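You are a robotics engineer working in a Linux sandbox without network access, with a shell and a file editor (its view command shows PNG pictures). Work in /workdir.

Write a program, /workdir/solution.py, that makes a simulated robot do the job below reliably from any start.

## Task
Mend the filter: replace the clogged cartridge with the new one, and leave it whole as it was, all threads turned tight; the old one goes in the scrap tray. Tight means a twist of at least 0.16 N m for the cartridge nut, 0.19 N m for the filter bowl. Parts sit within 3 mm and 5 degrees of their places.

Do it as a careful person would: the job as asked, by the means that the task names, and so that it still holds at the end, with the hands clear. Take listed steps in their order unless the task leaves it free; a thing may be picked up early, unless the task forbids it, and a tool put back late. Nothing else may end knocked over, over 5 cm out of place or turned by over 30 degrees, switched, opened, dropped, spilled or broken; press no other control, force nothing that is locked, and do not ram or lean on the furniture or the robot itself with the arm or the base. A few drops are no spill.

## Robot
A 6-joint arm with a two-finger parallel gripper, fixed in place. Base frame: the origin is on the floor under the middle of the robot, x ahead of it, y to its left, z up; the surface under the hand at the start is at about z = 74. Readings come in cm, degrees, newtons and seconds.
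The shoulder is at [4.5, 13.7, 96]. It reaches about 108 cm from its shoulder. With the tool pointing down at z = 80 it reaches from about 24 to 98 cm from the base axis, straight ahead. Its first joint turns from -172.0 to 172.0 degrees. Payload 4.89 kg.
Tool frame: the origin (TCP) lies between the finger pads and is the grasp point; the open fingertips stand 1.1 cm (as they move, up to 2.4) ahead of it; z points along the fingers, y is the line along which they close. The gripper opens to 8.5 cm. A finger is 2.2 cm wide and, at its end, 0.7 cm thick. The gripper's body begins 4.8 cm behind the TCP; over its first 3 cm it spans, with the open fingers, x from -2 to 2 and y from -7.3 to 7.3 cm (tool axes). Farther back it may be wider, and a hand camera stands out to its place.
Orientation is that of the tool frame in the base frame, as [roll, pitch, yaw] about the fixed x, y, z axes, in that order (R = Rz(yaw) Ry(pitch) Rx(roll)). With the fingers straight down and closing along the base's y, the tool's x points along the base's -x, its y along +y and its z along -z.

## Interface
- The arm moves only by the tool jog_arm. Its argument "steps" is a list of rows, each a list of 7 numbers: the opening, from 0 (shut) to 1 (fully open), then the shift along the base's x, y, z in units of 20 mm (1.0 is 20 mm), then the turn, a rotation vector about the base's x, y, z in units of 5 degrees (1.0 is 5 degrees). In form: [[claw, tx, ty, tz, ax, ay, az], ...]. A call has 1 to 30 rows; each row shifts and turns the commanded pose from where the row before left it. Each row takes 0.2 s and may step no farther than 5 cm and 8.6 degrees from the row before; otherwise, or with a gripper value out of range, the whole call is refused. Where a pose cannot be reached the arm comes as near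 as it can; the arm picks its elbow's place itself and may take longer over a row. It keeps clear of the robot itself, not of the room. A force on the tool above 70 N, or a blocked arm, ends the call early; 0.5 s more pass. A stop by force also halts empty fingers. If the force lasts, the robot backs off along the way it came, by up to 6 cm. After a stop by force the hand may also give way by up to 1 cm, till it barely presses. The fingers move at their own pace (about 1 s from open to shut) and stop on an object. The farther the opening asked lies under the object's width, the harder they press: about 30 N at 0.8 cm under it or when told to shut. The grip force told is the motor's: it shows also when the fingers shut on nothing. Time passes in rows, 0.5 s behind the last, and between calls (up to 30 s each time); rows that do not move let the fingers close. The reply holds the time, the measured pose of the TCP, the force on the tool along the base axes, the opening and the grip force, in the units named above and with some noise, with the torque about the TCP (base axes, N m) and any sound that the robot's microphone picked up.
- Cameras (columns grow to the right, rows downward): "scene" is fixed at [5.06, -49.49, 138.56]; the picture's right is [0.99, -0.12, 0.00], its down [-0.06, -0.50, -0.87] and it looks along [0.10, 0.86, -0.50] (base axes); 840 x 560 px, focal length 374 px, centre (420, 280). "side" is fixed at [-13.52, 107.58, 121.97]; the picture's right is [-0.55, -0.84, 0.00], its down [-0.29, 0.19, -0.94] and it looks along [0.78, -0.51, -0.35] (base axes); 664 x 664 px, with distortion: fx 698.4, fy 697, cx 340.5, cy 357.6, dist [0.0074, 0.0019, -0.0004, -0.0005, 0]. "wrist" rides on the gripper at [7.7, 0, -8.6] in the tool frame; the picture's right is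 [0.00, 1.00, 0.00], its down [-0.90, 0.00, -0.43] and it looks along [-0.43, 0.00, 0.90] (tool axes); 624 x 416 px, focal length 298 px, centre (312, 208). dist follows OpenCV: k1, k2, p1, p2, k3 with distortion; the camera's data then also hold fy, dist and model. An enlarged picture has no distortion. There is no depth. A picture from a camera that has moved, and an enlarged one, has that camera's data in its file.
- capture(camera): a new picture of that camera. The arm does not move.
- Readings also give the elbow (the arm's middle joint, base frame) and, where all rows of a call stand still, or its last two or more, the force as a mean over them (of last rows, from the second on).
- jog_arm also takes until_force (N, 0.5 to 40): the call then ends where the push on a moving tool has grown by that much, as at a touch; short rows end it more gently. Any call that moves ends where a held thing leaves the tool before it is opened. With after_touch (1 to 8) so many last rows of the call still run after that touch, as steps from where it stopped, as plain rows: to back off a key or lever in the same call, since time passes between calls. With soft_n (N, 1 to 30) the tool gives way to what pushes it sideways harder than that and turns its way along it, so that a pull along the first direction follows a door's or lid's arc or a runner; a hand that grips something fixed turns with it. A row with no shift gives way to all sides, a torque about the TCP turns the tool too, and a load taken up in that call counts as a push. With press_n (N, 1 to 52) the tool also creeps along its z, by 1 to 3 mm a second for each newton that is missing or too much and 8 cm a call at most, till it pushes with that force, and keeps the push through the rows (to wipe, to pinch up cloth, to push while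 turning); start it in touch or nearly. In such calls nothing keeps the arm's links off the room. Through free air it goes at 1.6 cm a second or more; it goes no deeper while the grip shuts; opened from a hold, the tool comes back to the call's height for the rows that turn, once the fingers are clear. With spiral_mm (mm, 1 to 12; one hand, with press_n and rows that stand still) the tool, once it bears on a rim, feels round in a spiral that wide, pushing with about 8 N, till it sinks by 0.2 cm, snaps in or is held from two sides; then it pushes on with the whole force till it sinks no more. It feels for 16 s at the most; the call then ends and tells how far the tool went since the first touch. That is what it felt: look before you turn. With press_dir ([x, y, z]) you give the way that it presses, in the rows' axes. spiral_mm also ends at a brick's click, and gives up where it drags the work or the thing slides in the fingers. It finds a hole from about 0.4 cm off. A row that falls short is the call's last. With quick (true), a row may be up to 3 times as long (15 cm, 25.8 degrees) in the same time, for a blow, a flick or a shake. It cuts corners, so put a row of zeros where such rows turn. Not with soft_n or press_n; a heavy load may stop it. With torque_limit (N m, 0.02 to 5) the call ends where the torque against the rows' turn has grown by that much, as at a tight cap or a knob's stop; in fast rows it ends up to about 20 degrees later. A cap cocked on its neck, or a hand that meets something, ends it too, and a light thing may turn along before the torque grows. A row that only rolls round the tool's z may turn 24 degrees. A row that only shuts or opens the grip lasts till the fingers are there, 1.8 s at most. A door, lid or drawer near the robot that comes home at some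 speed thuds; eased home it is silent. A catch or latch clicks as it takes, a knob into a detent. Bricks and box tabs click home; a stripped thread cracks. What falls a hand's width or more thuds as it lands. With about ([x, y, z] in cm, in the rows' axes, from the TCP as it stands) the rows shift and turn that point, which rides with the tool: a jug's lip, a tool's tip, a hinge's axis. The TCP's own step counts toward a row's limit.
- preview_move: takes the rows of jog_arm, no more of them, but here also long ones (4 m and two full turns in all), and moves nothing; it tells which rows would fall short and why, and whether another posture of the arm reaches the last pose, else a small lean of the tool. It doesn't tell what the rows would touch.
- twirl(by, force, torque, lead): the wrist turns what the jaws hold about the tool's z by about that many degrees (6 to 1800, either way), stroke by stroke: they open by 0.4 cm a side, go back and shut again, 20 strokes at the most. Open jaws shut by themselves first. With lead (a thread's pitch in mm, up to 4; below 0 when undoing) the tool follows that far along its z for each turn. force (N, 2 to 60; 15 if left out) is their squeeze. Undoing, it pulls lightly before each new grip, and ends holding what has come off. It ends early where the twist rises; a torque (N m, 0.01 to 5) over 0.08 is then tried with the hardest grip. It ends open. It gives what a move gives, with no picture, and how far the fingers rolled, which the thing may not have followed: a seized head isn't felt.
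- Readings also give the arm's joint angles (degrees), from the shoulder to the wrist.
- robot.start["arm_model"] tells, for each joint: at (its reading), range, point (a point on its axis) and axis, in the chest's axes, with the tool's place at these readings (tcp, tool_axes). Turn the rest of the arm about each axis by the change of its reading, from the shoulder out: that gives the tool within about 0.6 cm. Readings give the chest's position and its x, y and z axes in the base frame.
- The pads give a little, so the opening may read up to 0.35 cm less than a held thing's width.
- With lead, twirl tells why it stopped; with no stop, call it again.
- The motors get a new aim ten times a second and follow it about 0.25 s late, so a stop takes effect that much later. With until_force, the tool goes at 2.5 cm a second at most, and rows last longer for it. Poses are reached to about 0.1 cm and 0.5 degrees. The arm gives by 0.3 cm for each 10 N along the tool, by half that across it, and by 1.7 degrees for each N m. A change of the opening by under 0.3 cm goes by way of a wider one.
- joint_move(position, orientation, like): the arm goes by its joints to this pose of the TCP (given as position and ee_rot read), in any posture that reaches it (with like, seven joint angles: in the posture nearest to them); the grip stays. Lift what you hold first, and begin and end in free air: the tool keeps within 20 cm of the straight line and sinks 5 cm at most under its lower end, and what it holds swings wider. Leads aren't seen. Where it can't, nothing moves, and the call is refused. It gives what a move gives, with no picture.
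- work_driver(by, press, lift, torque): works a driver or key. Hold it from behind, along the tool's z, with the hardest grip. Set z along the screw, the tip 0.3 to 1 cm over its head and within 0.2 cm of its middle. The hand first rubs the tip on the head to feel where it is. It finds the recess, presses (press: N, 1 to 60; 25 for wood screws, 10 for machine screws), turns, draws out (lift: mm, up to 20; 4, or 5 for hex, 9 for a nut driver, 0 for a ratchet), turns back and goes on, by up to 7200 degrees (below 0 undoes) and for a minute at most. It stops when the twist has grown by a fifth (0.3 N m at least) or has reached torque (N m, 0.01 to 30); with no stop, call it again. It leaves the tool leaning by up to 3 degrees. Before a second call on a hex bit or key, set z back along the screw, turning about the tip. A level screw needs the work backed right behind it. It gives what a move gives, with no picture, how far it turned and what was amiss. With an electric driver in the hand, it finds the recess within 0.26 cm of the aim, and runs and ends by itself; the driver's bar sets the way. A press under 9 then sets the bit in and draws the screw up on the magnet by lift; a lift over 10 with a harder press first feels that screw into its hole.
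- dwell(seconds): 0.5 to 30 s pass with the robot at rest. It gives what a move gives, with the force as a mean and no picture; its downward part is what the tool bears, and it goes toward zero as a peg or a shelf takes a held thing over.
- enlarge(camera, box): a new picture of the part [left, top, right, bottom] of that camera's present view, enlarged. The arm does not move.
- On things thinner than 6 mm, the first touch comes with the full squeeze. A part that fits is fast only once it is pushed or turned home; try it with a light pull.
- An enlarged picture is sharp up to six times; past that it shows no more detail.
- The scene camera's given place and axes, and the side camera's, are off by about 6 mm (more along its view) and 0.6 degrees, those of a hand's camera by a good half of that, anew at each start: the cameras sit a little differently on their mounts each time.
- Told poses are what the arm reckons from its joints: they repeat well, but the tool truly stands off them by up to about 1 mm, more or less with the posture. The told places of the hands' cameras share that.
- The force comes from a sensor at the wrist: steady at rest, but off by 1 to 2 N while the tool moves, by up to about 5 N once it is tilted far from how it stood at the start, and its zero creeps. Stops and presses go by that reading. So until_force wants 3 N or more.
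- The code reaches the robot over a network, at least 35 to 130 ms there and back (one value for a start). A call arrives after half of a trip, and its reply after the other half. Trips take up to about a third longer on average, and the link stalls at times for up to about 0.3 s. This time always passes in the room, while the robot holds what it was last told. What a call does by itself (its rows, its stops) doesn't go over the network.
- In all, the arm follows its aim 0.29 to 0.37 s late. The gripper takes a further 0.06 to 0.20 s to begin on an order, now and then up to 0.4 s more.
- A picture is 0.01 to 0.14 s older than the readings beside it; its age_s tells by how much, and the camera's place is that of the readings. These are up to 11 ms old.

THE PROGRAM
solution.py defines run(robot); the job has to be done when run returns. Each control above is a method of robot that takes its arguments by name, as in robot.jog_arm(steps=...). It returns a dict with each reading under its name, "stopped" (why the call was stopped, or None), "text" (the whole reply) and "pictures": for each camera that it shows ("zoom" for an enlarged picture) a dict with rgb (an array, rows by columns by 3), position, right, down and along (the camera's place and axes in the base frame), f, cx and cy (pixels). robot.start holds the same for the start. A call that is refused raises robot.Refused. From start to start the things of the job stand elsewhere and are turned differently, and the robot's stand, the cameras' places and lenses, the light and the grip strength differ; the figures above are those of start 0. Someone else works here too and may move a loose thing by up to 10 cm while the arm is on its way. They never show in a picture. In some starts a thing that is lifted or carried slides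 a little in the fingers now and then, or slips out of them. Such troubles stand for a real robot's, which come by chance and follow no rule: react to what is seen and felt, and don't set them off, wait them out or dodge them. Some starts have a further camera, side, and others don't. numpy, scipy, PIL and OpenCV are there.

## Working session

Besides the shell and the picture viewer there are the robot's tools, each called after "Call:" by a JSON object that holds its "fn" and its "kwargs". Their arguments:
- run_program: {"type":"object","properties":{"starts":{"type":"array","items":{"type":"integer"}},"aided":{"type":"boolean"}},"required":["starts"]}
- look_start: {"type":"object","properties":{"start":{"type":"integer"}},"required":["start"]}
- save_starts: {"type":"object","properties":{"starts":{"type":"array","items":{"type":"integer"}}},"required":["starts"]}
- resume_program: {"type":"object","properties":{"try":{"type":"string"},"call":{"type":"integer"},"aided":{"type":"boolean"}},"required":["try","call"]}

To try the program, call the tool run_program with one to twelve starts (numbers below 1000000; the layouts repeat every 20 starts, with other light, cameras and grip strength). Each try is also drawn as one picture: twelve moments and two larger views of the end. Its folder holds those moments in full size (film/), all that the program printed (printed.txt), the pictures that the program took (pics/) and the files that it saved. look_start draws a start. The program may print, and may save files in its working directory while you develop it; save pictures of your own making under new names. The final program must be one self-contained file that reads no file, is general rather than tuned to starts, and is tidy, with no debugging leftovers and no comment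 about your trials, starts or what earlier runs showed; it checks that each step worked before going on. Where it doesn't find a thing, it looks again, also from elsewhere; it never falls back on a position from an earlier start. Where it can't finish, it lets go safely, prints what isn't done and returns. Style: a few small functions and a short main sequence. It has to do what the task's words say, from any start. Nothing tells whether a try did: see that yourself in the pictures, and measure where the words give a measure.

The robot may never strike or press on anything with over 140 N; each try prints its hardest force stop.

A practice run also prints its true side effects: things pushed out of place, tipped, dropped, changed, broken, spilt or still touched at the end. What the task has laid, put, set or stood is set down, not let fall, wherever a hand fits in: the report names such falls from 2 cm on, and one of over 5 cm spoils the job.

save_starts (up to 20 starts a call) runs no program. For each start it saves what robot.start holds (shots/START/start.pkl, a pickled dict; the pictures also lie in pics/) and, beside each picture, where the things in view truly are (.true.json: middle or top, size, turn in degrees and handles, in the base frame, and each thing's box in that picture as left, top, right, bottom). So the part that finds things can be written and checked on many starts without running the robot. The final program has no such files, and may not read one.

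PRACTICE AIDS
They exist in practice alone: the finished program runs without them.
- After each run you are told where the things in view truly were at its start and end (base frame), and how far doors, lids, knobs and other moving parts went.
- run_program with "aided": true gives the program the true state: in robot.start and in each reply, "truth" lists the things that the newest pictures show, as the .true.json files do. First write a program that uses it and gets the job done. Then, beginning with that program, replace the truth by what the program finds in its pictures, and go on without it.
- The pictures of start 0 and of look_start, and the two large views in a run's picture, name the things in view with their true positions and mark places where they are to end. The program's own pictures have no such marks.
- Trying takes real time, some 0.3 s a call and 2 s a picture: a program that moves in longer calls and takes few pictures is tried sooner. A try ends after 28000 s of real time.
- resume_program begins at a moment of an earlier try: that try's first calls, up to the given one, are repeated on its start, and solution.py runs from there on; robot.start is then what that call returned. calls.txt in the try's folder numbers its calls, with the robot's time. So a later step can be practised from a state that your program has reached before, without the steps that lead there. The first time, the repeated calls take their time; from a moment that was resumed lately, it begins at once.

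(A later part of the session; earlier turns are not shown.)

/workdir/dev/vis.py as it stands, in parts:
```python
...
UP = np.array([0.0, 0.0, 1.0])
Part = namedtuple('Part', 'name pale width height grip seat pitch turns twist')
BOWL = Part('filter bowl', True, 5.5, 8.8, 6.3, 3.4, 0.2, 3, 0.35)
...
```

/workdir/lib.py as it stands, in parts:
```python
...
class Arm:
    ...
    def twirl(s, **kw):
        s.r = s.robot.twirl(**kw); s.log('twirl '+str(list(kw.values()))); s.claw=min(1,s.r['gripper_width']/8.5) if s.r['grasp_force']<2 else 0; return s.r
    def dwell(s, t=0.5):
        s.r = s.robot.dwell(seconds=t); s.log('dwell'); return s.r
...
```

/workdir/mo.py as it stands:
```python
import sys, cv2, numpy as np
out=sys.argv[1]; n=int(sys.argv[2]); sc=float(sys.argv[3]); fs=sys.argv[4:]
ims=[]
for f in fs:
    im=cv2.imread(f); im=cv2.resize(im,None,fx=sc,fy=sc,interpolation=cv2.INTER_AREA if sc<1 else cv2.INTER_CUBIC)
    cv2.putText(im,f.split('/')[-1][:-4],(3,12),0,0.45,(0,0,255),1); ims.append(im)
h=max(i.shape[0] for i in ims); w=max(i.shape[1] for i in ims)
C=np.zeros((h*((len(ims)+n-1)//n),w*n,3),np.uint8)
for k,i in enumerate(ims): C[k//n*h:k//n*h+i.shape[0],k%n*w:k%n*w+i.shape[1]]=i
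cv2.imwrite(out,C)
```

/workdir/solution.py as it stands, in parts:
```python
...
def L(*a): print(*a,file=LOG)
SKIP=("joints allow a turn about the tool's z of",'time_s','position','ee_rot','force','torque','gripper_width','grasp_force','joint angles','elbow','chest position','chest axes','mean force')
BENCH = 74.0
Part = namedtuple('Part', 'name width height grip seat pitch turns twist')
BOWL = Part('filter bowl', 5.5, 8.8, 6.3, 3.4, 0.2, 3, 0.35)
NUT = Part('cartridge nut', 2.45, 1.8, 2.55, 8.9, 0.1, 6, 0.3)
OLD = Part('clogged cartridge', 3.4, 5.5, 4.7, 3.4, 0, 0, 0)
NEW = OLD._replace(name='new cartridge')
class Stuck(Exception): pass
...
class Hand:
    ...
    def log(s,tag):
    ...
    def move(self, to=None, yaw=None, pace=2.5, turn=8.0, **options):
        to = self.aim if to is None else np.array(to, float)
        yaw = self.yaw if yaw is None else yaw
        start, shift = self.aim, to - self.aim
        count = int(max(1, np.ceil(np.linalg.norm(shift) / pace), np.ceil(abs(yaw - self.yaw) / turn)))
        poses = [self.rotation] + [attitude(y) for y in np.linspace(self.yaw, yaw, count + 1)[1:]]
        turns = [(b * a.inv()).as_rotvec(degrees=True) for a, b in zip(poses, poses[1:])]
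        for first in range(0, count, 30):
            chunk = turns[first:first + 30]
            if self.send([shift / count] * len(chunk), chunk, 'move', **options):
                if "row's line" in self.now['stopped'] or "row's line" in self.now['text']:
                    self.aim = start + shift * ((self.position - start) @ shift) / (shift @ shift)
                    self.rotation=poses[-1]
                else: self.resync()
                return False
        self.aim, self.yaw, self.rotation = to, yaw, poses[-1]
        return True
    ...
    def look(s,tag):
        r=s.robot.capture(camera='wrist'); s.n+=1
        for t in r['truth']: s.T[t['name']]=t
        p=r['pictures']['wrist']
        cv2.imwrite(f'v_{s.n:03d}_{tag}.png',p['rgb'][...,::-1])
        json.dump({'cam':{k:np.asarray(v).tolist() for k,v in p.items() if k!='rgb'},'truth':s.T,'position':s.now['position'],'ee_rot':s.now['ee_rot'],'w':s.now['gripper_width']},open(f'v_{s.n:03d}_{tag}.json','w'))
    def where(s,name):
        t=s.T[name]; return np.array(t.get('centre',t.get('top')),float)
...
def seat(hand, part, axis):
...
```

```bash
cd /workdir && cat > dev/final.py <<'E'
"""Mend the vacuum filter: bowl and nut off, cartridge swapped, nut and bowl on again.

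Things are found with the wrist camera and then centred by feel.
Units are cm, degrees, N and N m, in the base frame.
"""
from collections import namedtuple

import cv2
import numpy as np
from scipy.spatial import cKDTree
from scipy.spatial.transform import Rotation

BENCH = 74.0        # height of the work surface
CLEAR = 13.5        # above the bench, higher than the filter and its parts
OVERVIEW = 32.0     # above the bench, higher than the instruction board
OPEN = 8.5          # widest opening of the gripper
FINGERTIP = 2.4     # how far the nearly shut fingers reach beyond the TCP
WRIST = 160         # how far the wrist is turned either way from its middle
BLOCK = (7.6, 7.9)  # the filter's blue block, seen from above
TRAY = (12.3, 16.0)  # the red scrap tray, seen from above
UP = np.array([0.0, 0.0, 1.0])

# grip: the TCP above the part's foot; seat: its foot above the bench once it is mounted.
Part = namedtuple('Part', 'name pale width height grip seat pitch turns twist', defaults=(0, 0, 0))
BOWL = Part('filter bowl', True, 5.5, 8.8, 6.3, 3.4, pitch=0.2, turns=3, twist=0.35)
NUT = Part('cartridge nut', False, 2.45, 1.8, 2.55, 8.9, pitch=0.1, turns=6, twist=0.3)
OLD = Part('clogged cartridge', False, 3.4, 5.5, 4.7, 3.4)
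NEW = Part('new cartridge', True, 3.4, 5.5, 4.7, 3.4)

# axis: the filter's; places: where each part was last; tops: felt heights of the mounted parts.
Site = namedtuple('Site', 'axis places tops')
Sighting = namedtuple('Sighting', 'fit xy axis', defaults=(0, None, None))


class Mishap(Exception):
    """A step went wrong in a way that another attempt can mend."""


class Stuck(Exception):
    """The job cannot go on."""


def heading(degrees):
    return np.stack([np.cos(np.radians(degrees)), np.sin(np.radians(degrees))], -1)


def bearing(vector):
    return np.degrees(np.arctan2(vector[1], vector[0]))


def wrap(degrees):
    return (degrees + 180) % 360 - 180


def distance(a, b):
    return np.linalg.norm(np.subtract(a, b), axis=-1)


def ramp(values, none, full):
    return np.clip((values - none) / (full - none), 0, 1)


def attitude(yaw, tilt):
    """Fingers down, the camera looking along yaw, the fingers swung that way by tilt."""
    return Rotation.from_euler('yz', [180 - tilt, yaw], degrees=True)


# ---------------------------------------------------------------- seeing

def bench_warmth(warmth):
    """The bare bench's red over blue at each pixel: it follows glare, but not things."""
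    local = np.median(warmth[warmth > 0.15])
    for _ in range(6):
        bare = abs(warmth - local) < 0.07
        weight = bare + 1e-3
        local = cv2.blur(np.where(bare, warmth, local) * weight, (91, 91)) / cv2.blur(weight, (91, 91))
    return np.maximum(local, 0.12)


class View:
    """A picture with its camera, and maps of its colours relative to the bench."""

    def __init__(self, picture, camera_error=0.0, opening=None):
        self.eye = np.add(picture['position'], camera_error)
        self.axes = np.array([picture[name] for name in ('right', 'down', 'along')])
        self.focal, self.centre = picture['f'], np.array([picture['cx'], picture['cy']])
        smooth = cv2.GaussianBlur(picture['rgb'].astype(np.float32), (0, 0), 0.8)
        red, green, blue = np.log(smooth + 4).transpose(2, 0, 1)
        cool = 1 - (red - blue) / bench_warmth(red - blue)
        self.light = green - np.median(green[abs(cool) < 0.2])
        self.red = ramp(red - green, 0.5, 0.9)
        self.blue = ramp(blue - red, 0.3, 0.6) * ramp(self.light, -2.2, -1.8)
        self.pale = ramp(cool, 0.3, 0.5) * ramp(self.light, -1.1, -0.9) * (1 - self.blue)
        self.solid = ramp(cool + 0.6 * ramp(self.light, -0.9, -1.4), 0.25, 0.45) * (1 - self.red)
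        self.fingers = np.zeros(cool.shape, bool)
        if opening is not None:
            right, down = (np.indices(cool.shape)[::-1] - self.centre[:, None, None]) / self.focal
            self.fingers = (down > 0.09) & (abs(right) > opening / 26) | (down > 0.64)

    def pixels(self, points):
        local = (points - self.eye) @ self.axes.T
        return self.centre + self.focal * local[..., :2] / local[..., 2:]

    def points(self, pixels, height):
        """Where the rays through these pixels are at that height above the bench."""
        rays = np.c_[(pixels - self.centre) / self.focal, np.ones(len(pixels))] @ self.axes
        return self.eye + rays * (BENCH + height - self.eye[2]) / rays[:, 2:]

    def sample(self, shade, pixels):
        """A map's values at these pixels; NaN behind the fingers and outside the picture."""
        framed = np.pad(np.where(self.fingers, np.nan, shade), 1, constant_values=np.nan)
        inside = np.clip(pixels.round() + 1, 0, np.array(framed.shape[::-1]) - 1).astype(int)
        return framed[inside[..., 1], inside[..., 0]]

    def find_box(self, shade, size):
        """The patch of that shade and size which has the most bare bench around it."""
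        mask = cv2.morphologyEx(np.uint8(shade > 0.5), cv2.MORPH_CLOSE, np.ones((3, 3)))
        best = Sighting()
        for outline in cv2.findContours(mask, cv2.RETR_EXTERNAL, cv2.CHAIN_APPROX_NONE)[0]:
            xy, sides, _ = cv2.minAreaRect(np.float32(self.points(outline[:, 0], 1.8)[:, :2]))
            if np.allclose(sorted(sides), size, atol=2):
                ring = np.c_[xy + (size[1] / 2 + 4) * heading(np.arange(0, 360, 10)), [BENCH] * 36]
                fit = 1 - np.nan_to_num(self.sample(self.solid, self.pixels(ring)), nan=0.4).mean()
                if fit > best.fit:
                    best = Sighting(fit, np.array(xy))
        return best

    def match(self, part, centres, axis):
        """For each centre, how well the part's outline and tone fit the picture (0 to 1)."""
        spokes = heading(np.arange(0, 360, 15))
        hull = np.vstack([rim(part, axis), rim(part, -axis)])
        middles = self.pixels(centres)[:, None]
        reach = ((self.pixels(centres[:, None] + hull) - middles) @ spokes.T).max(1)
        radii = (reach[:, None] / np.maximum(spokes @ spokes.T, 1e-6)).min(2)[..., None]

        def ring(shade, scale, pad=0):
            return self.sample(shade, middles + spokes * (radii * scale + pad))

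        edge = sum(ring(self.solid, 1 - slack, -1) * (1 - ring(self.solid, 1 + slack, 2))
                   for slack in (0.02, 0.1)) / 2
        outline = np.nansum(edge, 1) / np.maximum(np.isfinite(edge).sum(1), 0.8 * len(spokes))
        filled = ramp(np.nan_to_num(ring(self.solid, 0.5), nan=0.7).mean(1), 0.3, 0.7)
        pale = ramp(np.nan_to_num(ring(self.pale, 0.5)).mean(1), 0.1, 0.3)
        return outline * filled * (pale if part.pale else 1 - pale)

    def find_part(self, part, others):
        """The part on the bench, standing or lying, where none of the others is."""
        pixels = np.argwhere(cv2.blur(self.solid, (9, 9))[::2, ::2] > 0.5)[:, ::-1] * 2
        best = Sighting()
        for axis in [UP, *np.c_[heading(np.arange(0, 180, 15)), np.zeros(12)]]:
            centres = self.points(pixels, (part.height if axis[2] else part.width) / 2)
            fits = self.match(part, centres, axis) * (room(centres[:, :2], others) > part.width / 2)
            if fits.max(initial=0) > best.fit:
                near = (fits > fits.max() - 0.03) & (distance(centres, centres[fits.argmax()]) < 1)
                centre = centres[near].mean(0)
                best = Sighting(fits.max(), centre[:2], self.foot_to_top(part, centre, axis))
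            pixels = pixels[fits > 0.1] if axis[2] else pixels
        return best

    def foot_to_top(self, part, centre, axis):
        """The axis of a lying part, pointing away from its darker end (the bowl's black ring)."""
        ends = [self.sample(self.light, self.pixels(centre + 0.9 * rim(part, way))) for way in (axis, -axis)]
        return axis if axis[2] or np.nansum(ends[0] - ends[1]) > 0 else -axis

    def find_spot(self, near, wanted):
        """The place nearest to `near` that has the wanted room of bare bench around it."""
        taken = cv2.morphologyEx(np.uint8(self.solid + self.red > 0.5), cv2.MORPH_OPEN, np.ones((4, 4)))
        taken = np.pad((taken | self.fingers)[1:-1, 1:-1], 1, constant_values=1)
        spots = self.points(np.argwhere(taken[::5, ::5] == 0)[:, ::-1] * 5, 0)[:, :2]
        free = cKDTree(self.points(np.argwhere(taken)[::3, ::-1], 0)[:, :2]).query(spots)[0]
        best = np.argmax(np.minimum(free, wanted) - 0.1 * distance(spots, near))
        return Sighting(free[best] / wanted, spots[best])


def rim(part, axis):
    """Points round one end of the part, from its centre."""
    across = np.linalg.svd([axis])[2][1:]
    return heading(np.arange(0, 360, 15)) @ across * part.width / 2 + axis * part.height / 2


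def room(spots, things):
    """The free distance from each spot to the nearest of the things, given as (xy, radius)."""
    return np.min([distance(spots, xy) - radius for xy, radius in things], axis=0)


# ---------------------------------------------------------------- moving

class Hand:
    """The gripper: its commanded pose, its last readings and the part that it holds."""

    def __init__(self, robot):
        self.robot, self.now = robot, robot.start
        self.opening, self.held = OPEN, None
        self.camera_error = np.zeros(3)
        self.resync()

    @property
    def position(self):
        return np.array(self.now['position'], float)

    @property
    def middle(self):
        """The yaw from which the wrist can turn equally far either way."""
        return self.now['joint angles'][0]

    def resync(self):
        """Take the measured pose for the commanded one."""
        self.aim = self.position
        self.rotation = Rotation.from_euler('xyz', self.now['ee_rot'], degrees=True)
        _, across, fingers = self.rotation.as_matrix().T
        rough = self.middle - self.now['joint angles'][-1]
        self.yaw = rough + wrap(bearing(across) - 90 - rough)
        self.tilt = np.degrees(np.arcsin(fingers[:2] @ heading(self.yaw)))

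    def jog(self, shift=(0, 0, 0), turns=((0, 0, 0),), **options):
        """One row for each turn, all with the same shift; tells why it stopped, if it did."""
        rows = [np.r_[self.opening / OPEN, np.divide(shift, 2), np.divide(turn, 5)].tolist() for turn in turns]
        self.now = self.robot.jog_arm(steps=rows, **options)
        stopped = self.now['stopped']
        if stopped and 'left the tool' in stopped:
            self.now = self.robot.dwell(seconds=3)
        if self.held and self.now['gripper_width'] < self.held.width - 1:
            self.held = None
            self.resync()
            raise Mishap('it slipped out of the fingers')
        return stopped

    def move(self, to=None, yaw=None, tilt=0, pace=2.5, turn=8, **options):
        """Go straight, by pace and turn a row at most; False if something stopped the hand."""
        to = self.aim if to is None else np.array(to, float)
        yaw = self.yaw if yaw is None else yaw
        shift = to - self.aim
        swing = np.hypot(yaw - self.yaw, tilt - self.tilt)
        count = int(np.ceil(max(1, np.linalg.norm(shift) / pace, swing / turn)))
        angles = np.linspace([self.yaw, self.tilt], [yaw, tilt], count + 1)[1:]
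        poses = [self.rotation] + [attitude(*pair) for pair in angles]
        turns = [(b * a.inv()).as_rotvec(degrees=True) for a, b in zip(poses, poses[1:])]
        for first in range(0, count, 30):
            stopped = self.jog(shift / count, turns[first:first + 30], **options)
            if stopped and "row's line" in self.now['text']:
                self.aim = self.aim + shift * ((self.position - self.aim) @ shift) / (shift @ shift)
                return False
            if stopped:
                self.resync()
                return False
        self.aim, self.yaw, self.tilt, self.rotation = to, yaw, tilt, poses[-1]
        return True

    def rise(self, by, **options):
        return self.move(self.aim + by * UP, **options)

    def lower(self, height, pace=0.5, **options):
        """Sink to that height above the bench; False if the hand touched something first."""
        return self.rise(BENCH + height - self.aim[2], pace=pace, until_force=5, **options)

    def travel(self, xy, yaw, height=0):
        """Rise clear of what is on the bench and cross to xy, there no lower than height."""
        clear = BENCH + CLEAR + (self.held.grip if self.held else FINGERTIP)
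        risen = self.aim[2] > clear - 0.1 or self.rise(clear - self.aim[2], pace=1.5)
        if not (risen and self.move([*xy, max(clear, BENCH + height)], yaw)):
            raise Mishap('the hand was stopped on its way')

    def settle(self):
        """Take up what the hand stands beside its aim."""
        for _ in range(4):
            miss = self.aim - self.position
            if 0.06 < np.linalg.norm(miss[:2]) < 1:
                self.jog(miss * 0.8)

    def open(self, width=OPEN):
        self.opening, self.held = min(width, OPEN), None
        self.jog()

    def take(self, part):
        """Shut the fingers, and check by their opening that they hold the part."""
        self.open(0)
        if abs(self.now['gripper_width'] - part.width) > 0.4:
            self.open(part.width + 2.4)
            raise Mishap('the fingers did not close on it')
        self.held = part

    def look(self):
        picture = self.robot.capture(camera='wrist')['pictures']['wrist']
        return View(picture, self.rotation.apply(self.camera_error), self.now['gripper_width'])

    def look_at(self, xy, back=0, turn=0, height=OVERVIEW):
        """Look from above xy, or so far back from it, with the hand turned by turn."""
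        radius = np.clip(np.linalg.norm(xy) - back, 40, 118 - height)
        self.travel(radius * heading(bearing(xy)), bearing(xy) + turn, height)
        if not self.held and self.opening < OPEN:
            self.open()
        return self.look()


# ---------------------------------------------------------------- finding

def search(hand, name, near, finder):
    """Look round `near`, from one side after another, till the finder has a good sighting."""
    best = Sighting()
    for back, turn in ((0, 0), (0, 90), (0, -90), (22, 0), (-14, 0), (22, 90), (-14, -90)):
        best = max(best, finder(hand.look_at(near, back, turn)), key=lambda seen: seen.fit)
        if best.fit > 0.7:
            break
    if best.fit < 0.45:
        raise Stuck(f'cannot see the {name}')
    return best


def find_filter(hand):
    """Sweep the bench for the blue block, beginning where the scene camera shows the red tray."""
    scene = View(hand.robot.start['pictures']['scene'])
    red = np.argwhere(scene.red > 0.9)[:, ::-1]
    first = bearing(np.median(scene.points(red, 2), axis=0) if len(red) > 50 else hand.aim)
    hand.move([*hand.aim[:2], max(hand.aim[2], BENCH + OVERVIEW)])
    for swing in (-10, -40, 20, -70, 50):
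        for radius in (80, 62):
            view = hand.look_at(radius * heading(first + swing), height=OVERVIEW + 5)
            block = view.find_box(view.blue, BLOCK)
            if block.fit < 0.65:
                continue
            views = [hand.look_at(block.xy, turn=turn, height=OVERVIEW - 4) for turn in (90, -90)]
            pair = [view.find_box(view.blue, BLOCK) for view in views]
            if all(seen.fit > 0.5 and distance(seen.xy, block.xy) < 3 for seen in pair):
                return (pair[0].xy + pair[1].xy) / 2
    raise Stuck('cannot see the filter')


def feel_axis(hand, xy):
    """Grip the mounted bowl crosswise by turns: each grip draws the hand onto the filter's axis."""
    hand.travel(xy, bearing(xy))
    if not hand.lower(BOWL.seat + BOWL.grip):
        raise Mishap('the fingers did not pass the bowl')
    for turn in (0, -90, 0, -90):
        hand.move(yaw=bearing(xy) + turn, turn=23)
        hand.move([*xy, hand.aim[2]])
        hand.take(BOWL)
        across = heading(hand.yaw + 90)
        xy = xy + across * ((hand.position[:2] - xy) @ across)
        hand.open(BOWL.width + 1.6)
    return xy


def feel_top(hand, site, part):
    """Touch the mounted part's top with the fingertips, either side of the rod."""
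    hand.travel(site.axis, hand.yaw)
    hand.open(1.1)
    hand.settle()
    top = part.seat + part.height + FINGERTIP
    if hand.lower(top + 0.6):
        hand.lower(top - 0.6, pace=0.1)
    height = hand.position[2]
    hand.rise(2)
    return height


def find_tray(view):
    return view.find_box(view.red, TRAY)


def free_spot(hand, site, wanted=10):
    """A bare place on the bench, on this side of the filter."""
    before = site.axis - 18 * heading(bearing(site.axis))
    return search(hand, 'bare bench', before, lambda view: view.find_spot(site.axis, wanted)).xy


def others(site, part):
    """The filter and the other parts, each as (xy, radius)."""
    return [(site.axis, 3.5)] + [(xy, p.width / 2) for p, xy in site.places.items() if p != part]


def roomy_yaw(xy, things):
    """The yaw from which fingers and camera have the most room for a quarter turn clockwise."""
    def worth(turn):
        yaws = bearing(xy) + turn - np.array([0, 45, 90])
        outline = np.vstack([5 * heading(yaws + 90), 5 * heading(yaws - 90), -9 * heading(yaws)])
        return np.minimum(room(xy + outline, things), 4).mean() - abs(turn - 45) / 2000
    return bearing(xy) + max(range(90 - WRIST, WRIST, 10), key=worth)


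# ---------------------------------------------------------------- threads

def grip_mounted(hand, site, part, turns_up, turn):
    """Take a new grip on a part that is so many turns up its thread, with the wrist at turn."""
    hand.open(part.width + 1.6)
    hand.move([*site.axis, hand.aim[2]])
    hand.move(yaw=hand.middle + turn, turn=23)
    if not hand.lower(part.seat + part.grip + part.pitch * np.clip(turns_up, 0, part.turns)):
        raise Mishap('the fingers did not pass it')
    hand.take(part)


def stroke(hand, part, end, pace, limit):
    """Turn the wrist to end, following the thread; False if the twist reached the limit."""
    yaw = hand.middle + end
    hand.rise(part.pitch * (yaw - hand.yaw) / 720)
    return hand.move(yaw=yaw, turn=pace, torque_limit=limit)


def comes_free(hand):
    """Pull lightly on the held part."""
    before = hand.position[2]
    hand.rise(0.5)
    if hand.position[2] > before + 0.25 and abs(hand.now['force'][2]) < 6:
        return True
    hand.rise(-0.5)
    return False


def take_off(hand, site, part):
    """Grip the part on the filter and turn it till it is free."""
    hand.travel(site.axis, bearing(site.axis))
    hand.settle()
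    for strokes in range(part.turns + 3):
        grip_mounted(hand, site, part, strokes * WRIST / 180, -WRIST if part.turns else 0)
        if not part.turns:
            return
        stroke(hand, part, WRIST, 20, limit=1.0)
        if comes_free(hand):
            return
    raise Stuck('its thread does not let go')


def run_down(hand, site, part):
    """Turn a part whose thread has caught till it meets its seat."""
    for strokes in range(1, part.turns + 3):
        grip_mounted(hand, site, part, part.turns - strokes * WRIST / 180, WRIST)
        if not stroke(hand, part, -WRIST, 12, limit=0.1):
            return


def tighten(hand, site, part):
    for _ in range(3):
        grip_mounted(hand, site, part, 0, 100)
        hand.now = hand.robot.twirl(by=150, force=30, torque=part.twist, lead=part.pitch * 10)
        tight = 'rose to the torque' in hand.now['text']
        hand.resync()
        hand.open(part.width + 1.6)
        if tight:
            return
    raise Stuck('it does not come tight')


# ---------------------------------------------------------------- handling

def set_down(hand, site, part, xy, floor=0.0):
    """Carry the held part to xy, lower it till it stands and let go."""
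    hand.travel(xy, bearing(xy))
    site.places[part] = xy
    if not hand.lower(floor + part.grip + 2):
        raise Mishap('something is in its way')
    hand.lower(floor + part.grip - 1.5, pace=0.12)
    hand.open(part.width + 2.4)
    hand.travel(xy, hand.yaw)


def stand_up(hand, site, part, seen):
    """Take a lying part to a free spot, grip it aslant there and swing it upright."""
    spot = free_spot(hand, site, wanted=14)
    height = max(FINGERTIP + 0.15, part.width / 2 + 0.6)
    hand.travel(seen.xy, bearing(seen.xy) + np.clip(wrap(bearing(seen.axis) - bearing(seen.xy)), -172, 172))
    hand.open(part.width + 2)
    hand.lower(height)
    hand.take(part)
    yaw = bearing(spot)
    hand.travel(spot, yaw)
    site.places[part] = spot
    hand.lower(height)
    hand.open(part.width + 0.5)
    hand.rise(0.5)
    aslant = spot + heading(yaw) * (height - part.width / 2) * np.tan(np.radians(50))
    hand.move([*aslant, hand.aim[2]], tilt=-50, turn=5)
    hand.lower(height, tilt=-50)
    hand.take(part)
    hand.rise(part.height / 2 + 2, tilt=-50)
    hand.move(tilt=40, turn=5)
    hand.lower(FINGERTIP, pace=0.12, tilt=40)
    hand.open()
    hand.rise(10, tilt=40)


def pick_up(hand, site, part):
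    """Find the part on the bench, see it again from close by, and grip it in its middle."""
    things = others(site, part)
    seen = search(hand, part.name, site.places.get(part, site.axis), lambda view: view.find_part(part, things))
    site.places[part] = seen.xy
    hand.travel(seen.xy, roomy_yaw(seen.xy, things))
    hand.lower(part.height + 3)
    close = hand.look().find_part(part, things)
    if close.fit < 0.45 or distance(close.xy, seen.xy) > 2:
        raise Mishap('it is not where it was seen')
    if not close.axis[2]:
        stand_up(hand, site, part, close)
        raise Mishap('it had fallen over')
    hand.move([*close.xy, hand.aim[2]])
    hand.open(part.width + 2.4)
    if not hand.lower(part.grip):
        raise Mishap('the fingers did not pass it')
    hand.take(part)
    hand.open(part.width + 2)
    hand.move(yaw=hand.yaw - 90, turn=23)
    hand.take(part)


def fetch(hand, site, part):
    """Get the part into the hand: from the filter if it may be there, else from the bench."""
    if part in site.places and distance(site.places[part], site.axis) < 2:
        try:
            return take_off(hand, site, part)
        except Mishap as mishap:
            print(f'{part.name}, on the filter: {mishap}')
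            hand.open(part.width + 2.4)
    pick_up(hand, site, part)


def deliver(hand, site, part, put, *where):
    """Fetch the part and put it in its place, anew after a mishap."""
    for _ in range(6):
        try:
            if not hand.held:
                fetch(hand, site, part)
            return put(hand, site, part, *where)
        except Mishap as mishap:
            print(f'{part.name}: {mishap}')
            if 'slipped' in str(mishap):
                site.places[part] = hand.aim[:2]
    raise Stuck(f'the {part.name} would not go to its place')


def park(hand, site, part, spot):
    """Stand the part on the bench, and learn from its picture how far the camera is off."""
    set_down(hand, site, part, spot)
    hand.open()
    seen = hand.look().find_part(part, others(site, part))
    if seen.fit > 0.6 and seen.axis[2] and distance(seen.xy, spot) < 1.5:
        hand.camera_error += hand.rotation.inv().apply([*(spot - seen.xy), 0])


def scrap(hand, site, part, tray):
    """Stand the part in the tray, and check that the tray is still under it."""
    hand.travel(tray, bearing(tray))
    seen = find_tray(hand.look())
    if seen.fit < 0.3:
        seen = search(hand, 'scrap tray', tray, find_tray)
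    set_down(hand, site, part, seen.xy, floor=0.4)
    if distance(search(hand, 'scrap tray', seen.xy, find_tray).xy, seen.xy) > 3:
        raise Mishap('it is not in the tray')


def mount(hand, site, part):
    """Put the held part on the filter, down to where the one before it sat, and tighten it."""
    home, height = site.places[part], part.seat + part.grip + part.pitch * part.turns
    hand.travel(site.axis, bearing(site.axis) + WRIST - 20)
    hand.settle()
    hand.lower(height - 1.5, pace=0.25)
    if hand.position[2] > BENCH + height + 0.15:
        hand.jog(turns=np.zeros((3, 3)), press_n=6, spiral_mm=5)
        hand.resync()
    placed = hand.position[2] < BENCH + height + 2
    if placed and part.turns:
        stroke(hand, part, -WRIST, 12, limit=0.1)
        placed = not comes_free(hand)
    if not placed:
        set_down(hand, site, part, home)
        raise Mishap('it did not go on')
    site.places[part] = site.axis
    if part.turns:
        run_down(hand, site, part)
    hand.open(part.width + 1.6)
    if abs(feel_top(hand, site, part) - site.tops[part.seat, part.height]) > 0.2:
        raise Mishap('it is not down on its seat')
    if part.turns:
        tighten(hand, site, part)


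def remove(hand, site, part):
    """Take a part off the filter: the clogged cartridge to the tray, the others to the bench."""
    site.places[part] = site.axis
    site.tops[part.seat, part.height] = feel_top(hand, site, part)
    if part is OLD:
        deliver(hand, site, part, scrap, search(hand, 'scrap tray', site.axis, find_tray).xy)
    else:
        deliver(hand, site, part, park, free_spot(hand, site))


def replace(hand, site, part):
    deliver(hand, site, part, mount)


def run(robot):
    hand = Hand(robot)
    steps = [(remove, BOWL), (remove, NUT), (remove, OLD), (replace, NEW), (replace, NUT), (replace, BOWL)]
    try:
        site = Site(feel_axis(hand, find_filter(hand)), {}, {})
        while steps:
            step, part = steps[0]
            step(hand, site, part)
            steps.pop(0)
    except (Stuck, Mishap, robot.Refused) as trouble:
        print(f'Stopped: {trouble}. Not done:', ', '.join(f'{step.__name__} the {part.name}' for step, part in steps))
    hand.look_at(hand.aim[:2], back=15)
E
cat > dev/wrap.py <<'E'


# ================= development wrapper =================
import json as _json, sys as _sys, time as _time, traceback as _tb
_LOG=open('log.txt','w',buffering=1)
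def L(*a): _LOG.write(' '.join(str(x) for x in a)+'\n')
_print=print
def print(*a,**k): L('PRINT',*a); _print(*a,**k)
_SKIP=("joints allow a turn about the tool's z of",'time_s','position','ee_rot','force','torque','gripper_width','grasp_force','joint angles','elbow','chest position','chest axes','mean force')
def _stack():
    f=_sys._getframe(2); names=[]; part=''
    while f:
        n=f.f_code.co_name
        if n in('run','_run'): break
        if n not in('jog','call','<lambda>','<listcomp>','deliver','rise','move'): names.append(n)
        if not part and isinstance(f.f_locals.get('part'),Part): part=f.f_locals['part'].name.replace('cartridge','c').replace(' ','')
        f=f.f_back
    return part,names
class _Spy:
    def __init__(s,r): s.r=r; s.start=r.start; s.Refused=r.Refused; s.n=0; s.T={}; s.last=r.start; s.hook=None
    def __getattr__(s,name):
        def call(**k):
            part,names=_stack()
            if s.hook: s.hook(s,name,k,part,names)
            r=getattr(s.r,name)(**k); s.n+=1
            fresh=[t['name'] for t in r.get('truth',[])]
            for t in r.get('truth',[]): s.T[t['name']]=t
            tag=part+' '+'<'.join(names[:3])
            if name=='capture':
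                p=r['pictures'][k['camera']]; base=f"v_{s.n:03d}_{[n for n in names if n not in('look','look_at','search')][0] if len(names)>2 or names[-1] not in('look','look_at') else 'end'}_{part}"
                cv2.imwrite(base+'.png',p['rgb'][...,::-1])
                _json.dump({'cam':{a:np.asarray(v).tolist() for a,v in p.items() if a!='rgb'},'truth':s.T,'fresh':fresh,'position':s.last['position'],'ee_rot':s.last['ee_rot'],'w':s.last['gripper_width']},open(base+'.json','w'))
                L(s.n,tag,'PIC'); return r
            s.last=r
            extra=[l[:110] for l in r['text'].split('\n') if l.split(':')[0] not in _SKIP]
            L(f"{s.n} {tag} t{r['time_s']} p{r['position']} r{r['ee_rot']} F{r.get('mean force',r['force'])} Tz{r['torque'][2]} w{r['gripper_width']} g{r['grasp_force']:.0f}",*extra)
            return r
        return call
def _trace(owner,name):
    f=getattr(owner,name) if not isinstance(owner,dict) else owner[name]
    def call(*a,**k):
        t=_time.process_time(); r=f(*a,**k)
        L('   =',name,[np.round(x,2).tolist() if x is not None else None for x in r] if isinstance(r,Sighting) else np.round(r,2).tolist(),f'cpu{_time.process_time()-t:.1f}'); return r
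    if isinstance(owner,dict): owner[name]=call
    else: setattr(owner,name,call)
for _n in('find_box','find_part','find_spot'): _trace(View,_n)
for _n in('find_filter','feel_axis','feel_top','comes_free'): _trace(globals(),_n)
_run=run
HOOK=None
def run(robot):
    spy=_Spy(robot); spy.hook=HOOK
    try: _run(spy)
    except Exception: L('CRASH',_tb.format_exc()); raise
E
cat > dev/build.sh <<'E'
#!/bin/bash
cd /workdir && cat dev/final.py dev/wrap.py "$@" > solution.py && python -c "import solution" && rm -f log.txt
E
chmod +x dev/build.sh && dev/build.sh && wc -l dev/final.py
```

```text
600 dev/final.py
```

Call:
{"fn": "run_program", "kwargs": {"starts": [13]}}

```text
start 13: the program crashed; ended at 82 s after 50 calls; force stops 0; side effects: vf bowl is still touched; picture: runs/018_start13/film.png
truly, at the start (base frame, cm): new cartridge middle [62.2, 56.2, 76.7], turned -36.0 degrees; cartridge nut middle [55.9, 48.8, 83.8], turned -45.0 degrees; filter bowl middle [55.9, 48.8, 81.8], turned -45.0 degrees; clogged cartridge middle [55.9, 48.8, 80.1], turned -45.0 degrees; scrap top [45.3, 69.3, 74.4], turned -42.0 degrees
truly, at the end (base frame, cm): new cartridge middle [62.2, 56.2, 76.7], turned -36.0 degrees; cartridge nut middle [55.9, 48.8, 83.8], turned -45.0 degrees; filter bowl middle [55.9, 48.8, 82.0], turned -85.0 degrees; clogged cartridge middle [55.9, 48.8, 80.1], turned -45.0 degrees; scrap top [45.3, 69.3, 74.4], turned -42.0 degrees; scrap tray middle [45.3, 69.3, 75.7], turned -42.0 degrees; leaflet middle [71.8, 83.3, 87.3], turned -47.0 degrees
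Traceback (most recent call last):
  File "solution.py", line 652, in run
    try: _run(spy)
         ~~~~^^^^^
  File "solution.py", line 596, in run
    step(hand, site, part)
    ~~~~^^^^^^^^^^^^^^^^^^
  File "solution.py", line 582, in remove
    deliver(hand, site, part, park, free_spot(hand, site))
    ~~~~~~~^^^^^^^^^^^^^^^^^^^^^^^^^^^^^^^^^^^^^^^^^^^^^^^
  File "solution.py", line 520, in deliver
    fetch(hand, site, part)
    ~~~~~^^^^^^^^^^^^^^^^^^
  File "solution.py", line 508, in fetch
    return take_off(hand, site, part)
  File "solution.py", line 418, in take_off
    if comes_free(hand):
       ~~~~~~~~~~^^^^^^
  File "solution.py", line 643, in call
    L('   =',name,[np.round(x,2).tolist() if x is not None else None for x in r] if isinstance(r,Sighting) else np.round(r,2).tolist(),f'cpu{_time.process_time()-t:.1f}'); return r
                                                                                                                ~~~~~~~~^^^^^
numpy._core._exceptions._UFuncOutputCastingError: Cannot cast ufunc 'multiply' output from dtype('float64') to dtype('bool') with casting rule 'same_kind'
```

```bash
cd /workdir && sed -i 's/else np.round(r,2).tolist(),f/else np.round(np.array(r,float),2).tolist(),f/' dev/wrap.py && dev/build.sh && cut -c1-200 runs/018_start13/log.txt
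```

```text
1  find_filter t0.9 p[52.8, 18.95, 108.99] r[-179.9, 0.0, -179.9] F[0.0, -0.5, -0.7] Tz-0.01 w8.52 g0
2  travel<look_at<find_filter t4.8 p[55.15, 57.99, 111.09] r[180.0, -0.2, -133.6] F[0.1, -1.2, -0.6] Tz-0.01 w8.52 g0
3  look<look_at<find_filter PIC
   = find_box [0.94, [56.55, 49.29], None] cpu0.0
4  travel<look_at<find_filter t7.8 p[56.65, 49.32, 102.09] r[179.9, 0.2, -49.0] F[0.5, -0.2, -0.1] Tz0.0 w8.52 g0
5  look<look_at<find_filter PIC
6  travel<look_at<find_filter t13.1 p[56.63, 49.32, 102.08] r[180.0, 0.1, 130.7] F[0.8, -0.6, 0.3] Tz0.0 w8.52 g0
7  look<look_at<find_filter PIC
   = find_box [0.81, [56.25, 48.69], None] cpu0.0
   = find_box [0.96, [56.39, 48.33], None] cpu0.0
   = find_filter [56.32, 48.51] cpu0.2
8  travel<feel_axis t16.3 p[56.38, 48.59, 89.9] r[-179.9, -0.2, -139.5] F[0.6, -0.4, -0.2] Tz0.0 w8.52 g0
9  lower<feel_axis t19.6 p[56.41, 48.63, 83.67] r[-179.9, -0.2, -139.7] F[0.6, 0.3, -0.3] Tz0.0 w8.52 g0
10  feel_axis t20.4 p[56.41, 48.63, 83.7] r[-179.9, -0.1, -139.7] F[0.53, 0.28, -0.42] Tz0.0 w8.52 g0
11  feel_axis t21.3 p[56.41, 48.63, 83.69] r[-179.9, -0.1, -139.7] F[0.59, 0.24, -0.35] Tz0.0 w8.52 g0
12 filterbowl open<take<feel_axis t23.6 p[56.15, 48.9, 83.87] r[179.6, -0.1, -139.4] F[-3.95, 5.43, 2.3] Tz-0.21 w5.52 g36
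13  open<feel_axis t25.1 p[56.14, 48.91, 83.87] r[179.6, -0.1, -139.4] F[0.79, -0.63, -0.46] Tz0.0 w7.12 g0
14  feel_axis t26.5 p[56.36, 48.58, 83.69] r[-179.9, -0.1, 130.6] F[0.1, 0.0, -0.3] Tz0.0 w7.12 g0
15  feel_axis t27.4 p[56.11, 48.97, 83.7] r[-179.9, 0.0, 130.8] F[0.7, -0.7, -0.5] Tz0.0 w7.12 g0
16 filterbowl open<take<feel_axis t29.4 p[55.89, 48.77, 83.76] r[-179.5, 0.0, 130.9] F[-3.73, -4.67, 2.26] Tz0.02 w5.48 g36
17  open<feel_axis t31.1 p[55.89, 48.76, 83.76] r[-179.5, 0.0, 130.9] F[0.03, -0.46, 0.27] Tz0.0 w7.08 g0
18  feel_axis t32.6 p[56.07, 48.92, 83.66] r[-179.9, 0.2, -138.8] F[1.0, -0.1, -0.6] Tz0.0 w7.08 g0
19  feel_axis t33.5 p[56.01, 48.78, 83.69] r[-179.9, 0.2, -139.0] F[0.7, -0.2, 0.2] Tz-0.01 w7.08 g0
20 filterbowl open<take<feel_axis t35.5 p[56.01, 48.78, 83.7] r[-179.9, 0.2, -139.0] F[0.59, -0.46, -0.34] Tz0.0 w5.56 g35
21  open<feel_axis t36.8 p[56.01, 48.78, 83.7] r[-179.9, 0.2, -139.0] F[0.38, -0.91, -0.72] Tz0.01 w7.12 g0
22  feel_axis t38.2 p[56.02, 48.77, 83.7] r[-179.9, 0.3, 130.9] F[1.1, -0.9, -0.3] Tz-0.01 w7.12 g0
23  feel_axis t39.1 p[56.02, 48.77, 83.7] r[-179.9, 0.3, 131.0] F[1.32, -0.7, -0.36] Tz0.0 w7.12 g0
24 filterbowl open<take<feel_axis t41.4 p[55.95, 48.73, 83.71] r[-179.9, -0.1, 131.1] F[-1.68, -2.25, 0.03] Tz0.0 w5.48 g35
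25  open<feel_axis t42.6 p[56.02, 48.75, 83.71] r[-179.9, -0.1, 131.1] F[-0.46, -0.94, -0.47] Tz0.0 w7.08 g0
   = feel_axis [55.95, 48.73] cpu0.0
26 filterbowl travel<feel_top<remove t44.3 p[55.98, 48.79, 89.9] r[-179.9, -0.1, 131.1] F[1.5, -1.1, -0.9] Tz-0.01 w7.08 g0
27 filterbowl travel<feel_top<remove t45.2 p[55.98, 48.79, 89.88] r[-179.9, -0.1, 131.1] F[1.4, -0.8, -0.7] Tz-0.01 w7.08 g0
28 filterbowl open<feel_top<remove t46.8 p[55.98, 48.79, 89.88] r[-179.9, -0.1, 131.1] F[1.12, -1.08, -0.71] Tz0.0 w1.12 g0
29 filterbowl settle<feel_top<remove t47.7 p[55.98, 48.79, 89.88] r[-179.9, -0.1, 131.1] F[0.9, -1.3, -0.6] Tz0.0 w1.12 g0
30 filterbowl settle<feel_top<remove t48.6 p[56.02, 48.69, 90.0] r[-179.9, -0.1, 131.1] F[1.3, -0.6, -1.1] Tz0.0 w1.12 g0
31 filterbowl settle<feel_top<remove t49.4 p[55.89, 48.76, 89.88] r[-179.9, -0.1, 131.1] F[0.0, -0.7, -0.2] Tz0.0 w1.12 g0
32 filterbowl settle<feel_top<remove t50.3 p[55.89, 48.76, 89.88] r[-179.9, -0.1, 131.1] F[0.3, -0.8, -0.5] Tz0.01 w1.12 g0
33 filterbowl lower<feel_top<remove t51.4 p[55.91, 48.65, 89.17] r[-179.9, -0.1, 131.1] F[0.2, -0.9, -1.0] Tz0.01 w1.12 g0
34 filterbowl lower<feel_top<remove t54.2 p[55.96, 48.68, 88.6] r[-179.9, -0.1, 131.1] F[0.3, -0.5, 0.4] Tz0.0 w1.12 g0 stopped in row 11: the force on the tool changed by as much as was asked; the co
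35 filterbowl feel_top<remove t55.1 p[55.91, 48.67, 90.55] r[-179.9, -0.1, 131.1] F[0.9, -1.3, -0.5] Tz0.0 w1.12 g0
   = feel_top 88.6 cpu0.0
36 filterbowl travel<look_at<search t58.2 p[42.39, 36.84, 105.91] r[179.9, 0.0, -139.0] F[1.3, -0.8, 0.3] Tz0.0 w1.12 g0
37 filterbowl open<look_at<search t60.0 p[42.39, 36.86, 105.92] r[179.9, 0.0, -139.0] F[1.01, -0.84, -0.45] Tz0.0 w8.48 g0
38 filterbowl look<look_at<search PIC
   = find_spot [1.0, [46.74, 39.37], None] cpu0.0
39 filterbowl travel<take_off<fetch t62.8 p[56.0, 48.68, 89.82] r[179.9, -0.1, -139.0] F[0.8, -0.3, -0.4] Tz0.0 w8.48 g0
40 filterbowl settle<take_off<fetch t63.7 p[55.98, 48.66, 89.93] r[179.9, 0.0, -139.0] F[1.3, -0.6, -0.7] Tz0.01 w8.48 g0
41 filterbowl settle<take_off<fetch t64.6 p[55.93, 48.74, 89.92] r[179.9, 0.0, -139.1] F[0.8, -0.6, -0.1] Tz0.0 w8.48 g0
42 filterbowl open<grip_mounted<take_off t65.8 p[55.93, 48.74, 89.92] r[179.9, 0.0, -139.0] F[0.61, -0.41, -0.03] Tz-0.01 w7.08 g0
43 filterbowl grip_mounted<take_off<fetch t66.7 p[55.93, 48.74, 89.92] r[179.9, 0.0, -139.0] F[0.37, -0.29, 0.14] Tz0.0 w7.08 g0
44 filterbowl grip_mounted<take_off<fetch t69.0 p[55.92, 48.72, 89.83] r[179.9, 0.0, 52.7] F[0.5, -0.1, -0.2] Tz0.01 w7.08 g0
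45 filterbowl lower<grip_mounted<take_off t72.2 p[55.91, 48.74, 83.62] r[179.9, 0.1, 53.0] F[0.8, -0.3, -0.4] Tz-0.01 w7.08 g0
46 filterbowl open<take<grip_mounted t74.1 p[55.91, 48.74, 83.65] r[179.9, 0.0, 53.0] F[0.62, -0.06, -0.55] Tz0.0 w5.52 g36
47 filterbowl stroke<take_off<fetch t75.8 p[55.91, 48.74, 83.65] r[179.9, 0.0, 53.0] F[0.7, 0.0, -3.4] Tz0.0 w5.52 g35
48 filterbowl stroke<take_off<fetch t80.7 p[55.92, 48.72, 83.81] r[-180.0, 0.0, 13.1] F[-0.1, -0.6, 1.8] Tz0.03 w5.52 g35
49 filterbowl comes_free<take_off<fetch t81.5 p[55.92, 48.72, 83.81] r[-180.0, 0.0, 13.1] F[1.9, 0.0, -10.3] Tz0.04 w5.52 g36
50 filterbowl comes_free<take_off<fetch t82.4 p[55.92, 48.72, 83.81] r[-180.0, 0.0, 13.1] F[-0.4, -1.4, 0.4] Tz0.04 w5.52 g36
CRASH Traceback (most recent call last):
  File "solution.py", line 652, in run
    try: _run(spy)
         ~~~~^^^^^
  File "solution.py", line 596, in run
    step(hand, site, part)
    ~~~~^^^^^^^^^^^^^^^^^^
  File "solution.py", line 582, in remove
    deliver(hand, site, part, park, free_spot(hand, site))
    ~~~~~~~^^^^^^^^^^^^^^^^^^^^^^^^^^^^^^^^^^^^^^^^^^^^^^^
  File "solution.py", line 520, in deliver
    fetch(hand, site, part)
    ~~~~~^^^^^^^^^^^^^^^^^^
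  File "solution.py", line 508, in fetch
    return take_off(hand, site, part)
  File "solution.py", line 418, in take_off
    if comes_free(hand):
       ~~~~~~~~~~^^^^^^
  File "solution.py", line 643, in call
    L('   =',name,[np.round(x,2).tolist() if x is not None else None for x in r] if isinstance(r,Sighting) else np.round(r,2).tolist(),f'cpu{_time.process_time()-t:.1f}'); return r
                                                                                                                ~~~~~~~~^^^^^
    return _wrapfunc(a, 'round', decimals=decimals, out=out)
    return _wrapit(obj, method, *args, **kwds)
    result = getattr(arr, method)(*args, **kwds)
numpy._core._exceptions._UFuncOutputCastingError: Cannot cast ufunc 'multiply' output from dtype('float64') to dtype('bool') with casting rule 'same_kind'
```

Call:
{"fn": "run_program", "kwargs": {"starts": [13]}}

```text
start 13: the program ran to its end; ended at 734 s after 359 calls; force stops 0; side effects: none; picture: runs/019_start13/film.png
truly, at the start (base frame, cm): new cartridge middle [62.2, 56.2, 76.7], turned -36.0 degrees; cartridge nut middle [55.9, 48.8, 83.8], turned -45.0 degrees; filter bowl middle [55.9, 48.8, 81.8], turned -45.0 degrees; clogged cartridge middle [55.9, 48.8, 80.1], turned -45.0 degrees; scrap top [45.3, 69.3, 74.4], turned -42.0 degrees
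truly, at the end (base frame, cm): new cartridge middle [55.9, 48.8, 80.1], turned -128.0 degrees; cartridge nut middle [36.2, 51.0, 74.9], turned -105.0 degrees; filter bowl middle [47.8, 38.6, 78.4], turned 0.0 degrees; clogged cartridge middle [45.3, 69.4, 77.1], turned -21.0 degrees; scrap top [45.3, 69.3, 74.4], turned -42.0 degrees
cartridge nut: it is not where it was seen
cartridge nut: it had fallen over
cartridge nut: it had fallen over
cartridge nut: it had fallen over
cartridge nut: it had fallen over
cartridge nut: it slipped out of the fingers
Stopped: the cartridge nut would not go to its place. Not done: replace the cartridge nut, replace the filter bowl
```

```bash
cd /workdir && cat > dev/brief.py <<'E'
import sys,re
for l in open(sys.argv[1]+'/log.txt'):
    if l.startswith(('   =','PRINT','CRASH','HOOK')) and 'comes_free 0' not in l or 'PIC' in l: print(l.rstrip()[:150].replace('look<look_at<',''))
E
python dev/brief.py runs/019_start13 | tail -n +10; python mo.py m.png 4 0.6 $(ls runs/019_start13/v_*.png | tail -n +4 | head -24)
```

```text
35 filterbowl search PIC
   = find_spot [1.0, [47.7, 38.44], None] cpu0.0
   = comes_free 1.0 cpu0.0
80 filterbowl look<park<remove PIC
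   = find_part [0.7, [48.24, 38.88], [0.0, 0.0, 1.0]] cpu0.3
   = feel_top 87.08 cpu0.0
91 cnut search PIC
   = find_spot [1.0, [38.83, 49.75], None] cpu0.0
   = comes_free 1.0 cpu0.0
163 cnut look<park<remove PIC
   = find_part [0.81, [38.66, 49.65], [1.0, 0.0, 0.0]] cpu0.2
   = feel_top 85.28 cpu0.0
172 cloggedc search PIC
   = find_box [0.94, [44.93, 69.39], None] cpu0.0
181 cloggedc look<scrap<remove PIC
   = find_box [0.85, [45.42, 69.35], None] cpu0.0
190 cloggedc search PIC
   = find_box [1.0, [45.39, 69.36], None] cpu0.0
192 newc search PIC
   = find_part [0.66, [62.08, 56.07], [0.0, 0.0, 1.0]] cpu0.5
194 newc search PIC
   = find_part [0.72, [62.49, 56.07], [0.0, 0.0, 1.0]] cpu0.5
197 newc look<pick_up<fetch PIC
   = find_part [0.53, [61.95, 56.04], [0.0, 0.0, 1.0]] cpu0.6
   = feel_top 85.28 cpu0.0
222 cnut search PIC
   = find_part [0.93, [38.61, 49.71], [-0.97, -0.26, -0.0]] cpu0.3
225 cnut look<pick_up<fetch PIC
   = find_part [0.74, [34.04, 53.0], [-0.26, -0.97, -0.0]] cpu0.2
PRINT cartridge nut: it is not where it was seen
228 cnut search PIC
   = find_part [0.93, [33.5, 53.65], [-0.87, -0.5, -0.0]] cpu0.3
231 cnut look<pick_up<fetch PIC
   = find_part [0.81, [33.83, 53.39], [0.87, 0.5, 0.0]] cpu0.2
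234 cnut search PIC
   = find_spot [1.03, [56.06, 23.5], None] cpu0.0
PRINT cartridge nut: it had fallen over
254 cnut search PIC
   = find_part [0.49, [59.25, 25.24], [0.87, -0.5, -0.0]] cpu0.3
256 cnut search PIC
   = find_part [0.64, [43.44, 74.94], [0.71, 0.71, 0.0]] cpu0.4
258 cnut search PIC
   = find_part [0.65, [59.12, 25.49], [-0.71, -0.71, -0.0]] cpu0.5
260 cnut search PIC
   = find_part [0.74, [58.87, 24.67], [-0.0, -1.0, -0.0]] cpu0.6
263 cnut look<pick_up<fetch PIC
   = find_part [0.63, [59.09, 24.44], [1.0, 0.0, 0.0]] cpu0.3
266 cnut search PIC
   = find_spot [1.03, [33.54, 49.0], None] cpu0.0
PRINT cartridge nut: it had fallen over
286 cnut search PIC
   = find_part [0.85, [34.85, 51.37], [1.0, 0.0, 0.0]] cpu0.4
289 cnut look<pick_up<fetch PIC
   = find_part [0.77, [35.03, 50.93], [0.87, 0.5, 0.0]] cpu0.2
292 cnut search PIC
   = find_spot [1.03, [55.83, 23.49], None] cpu0.0
PRINT cartridge nut: it had fallen over
312 cnut search PIC
   = find_part [0.5, [59.17, 25.18], [0.87, -0.5, -0.0]] cpu0.3
314 cnut search PIC
   = find_part [0.67, [43.32, 75.23], [0.26, 0.97, 0.0]] cpu0.3
316 cnut search PIC
   = find_part [0.6, [58.81, 25.51], [-0.87, -0.5, -0.0]] cpu0.5
318 cnut search PIC
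   = find_part [0.84, [58.98, 24.86], [0.26, -0.97, -0.0]] cpu0.3
321 cnut look<pick_up<fetch PIC
   = find_part [0.7, [59.13, 24.39], [1.0, 0.0, 0.0]] cpu0.2
324 cnut search PIC
   = find_spot [1.02, [33.72, 48.93], None] cpu0.0
PRINT cartridge nut: it had fallen over
344 cnut search PIC
   = find_part [0.91, [35.82, 51.31], [-0.87, -0.5, -0.0]] cpu0.4
347 cnut look<pick_up<fetch PIC
   = find_part [0.83, [36.09, 50.95], [0.87, 0.5, 0.0]] cpu0.2
350 cnut search PIC
   = find_spot [1.0, [55.29, 23.64], None] cpu0.0
PRINT cartridge nut: it slipped out of the fingers
PRINT Stopped: the cartridge nut would not go to its place. Not done: replace the cartridge nut, replace the filter bowl
359  look<look_at PIC
```

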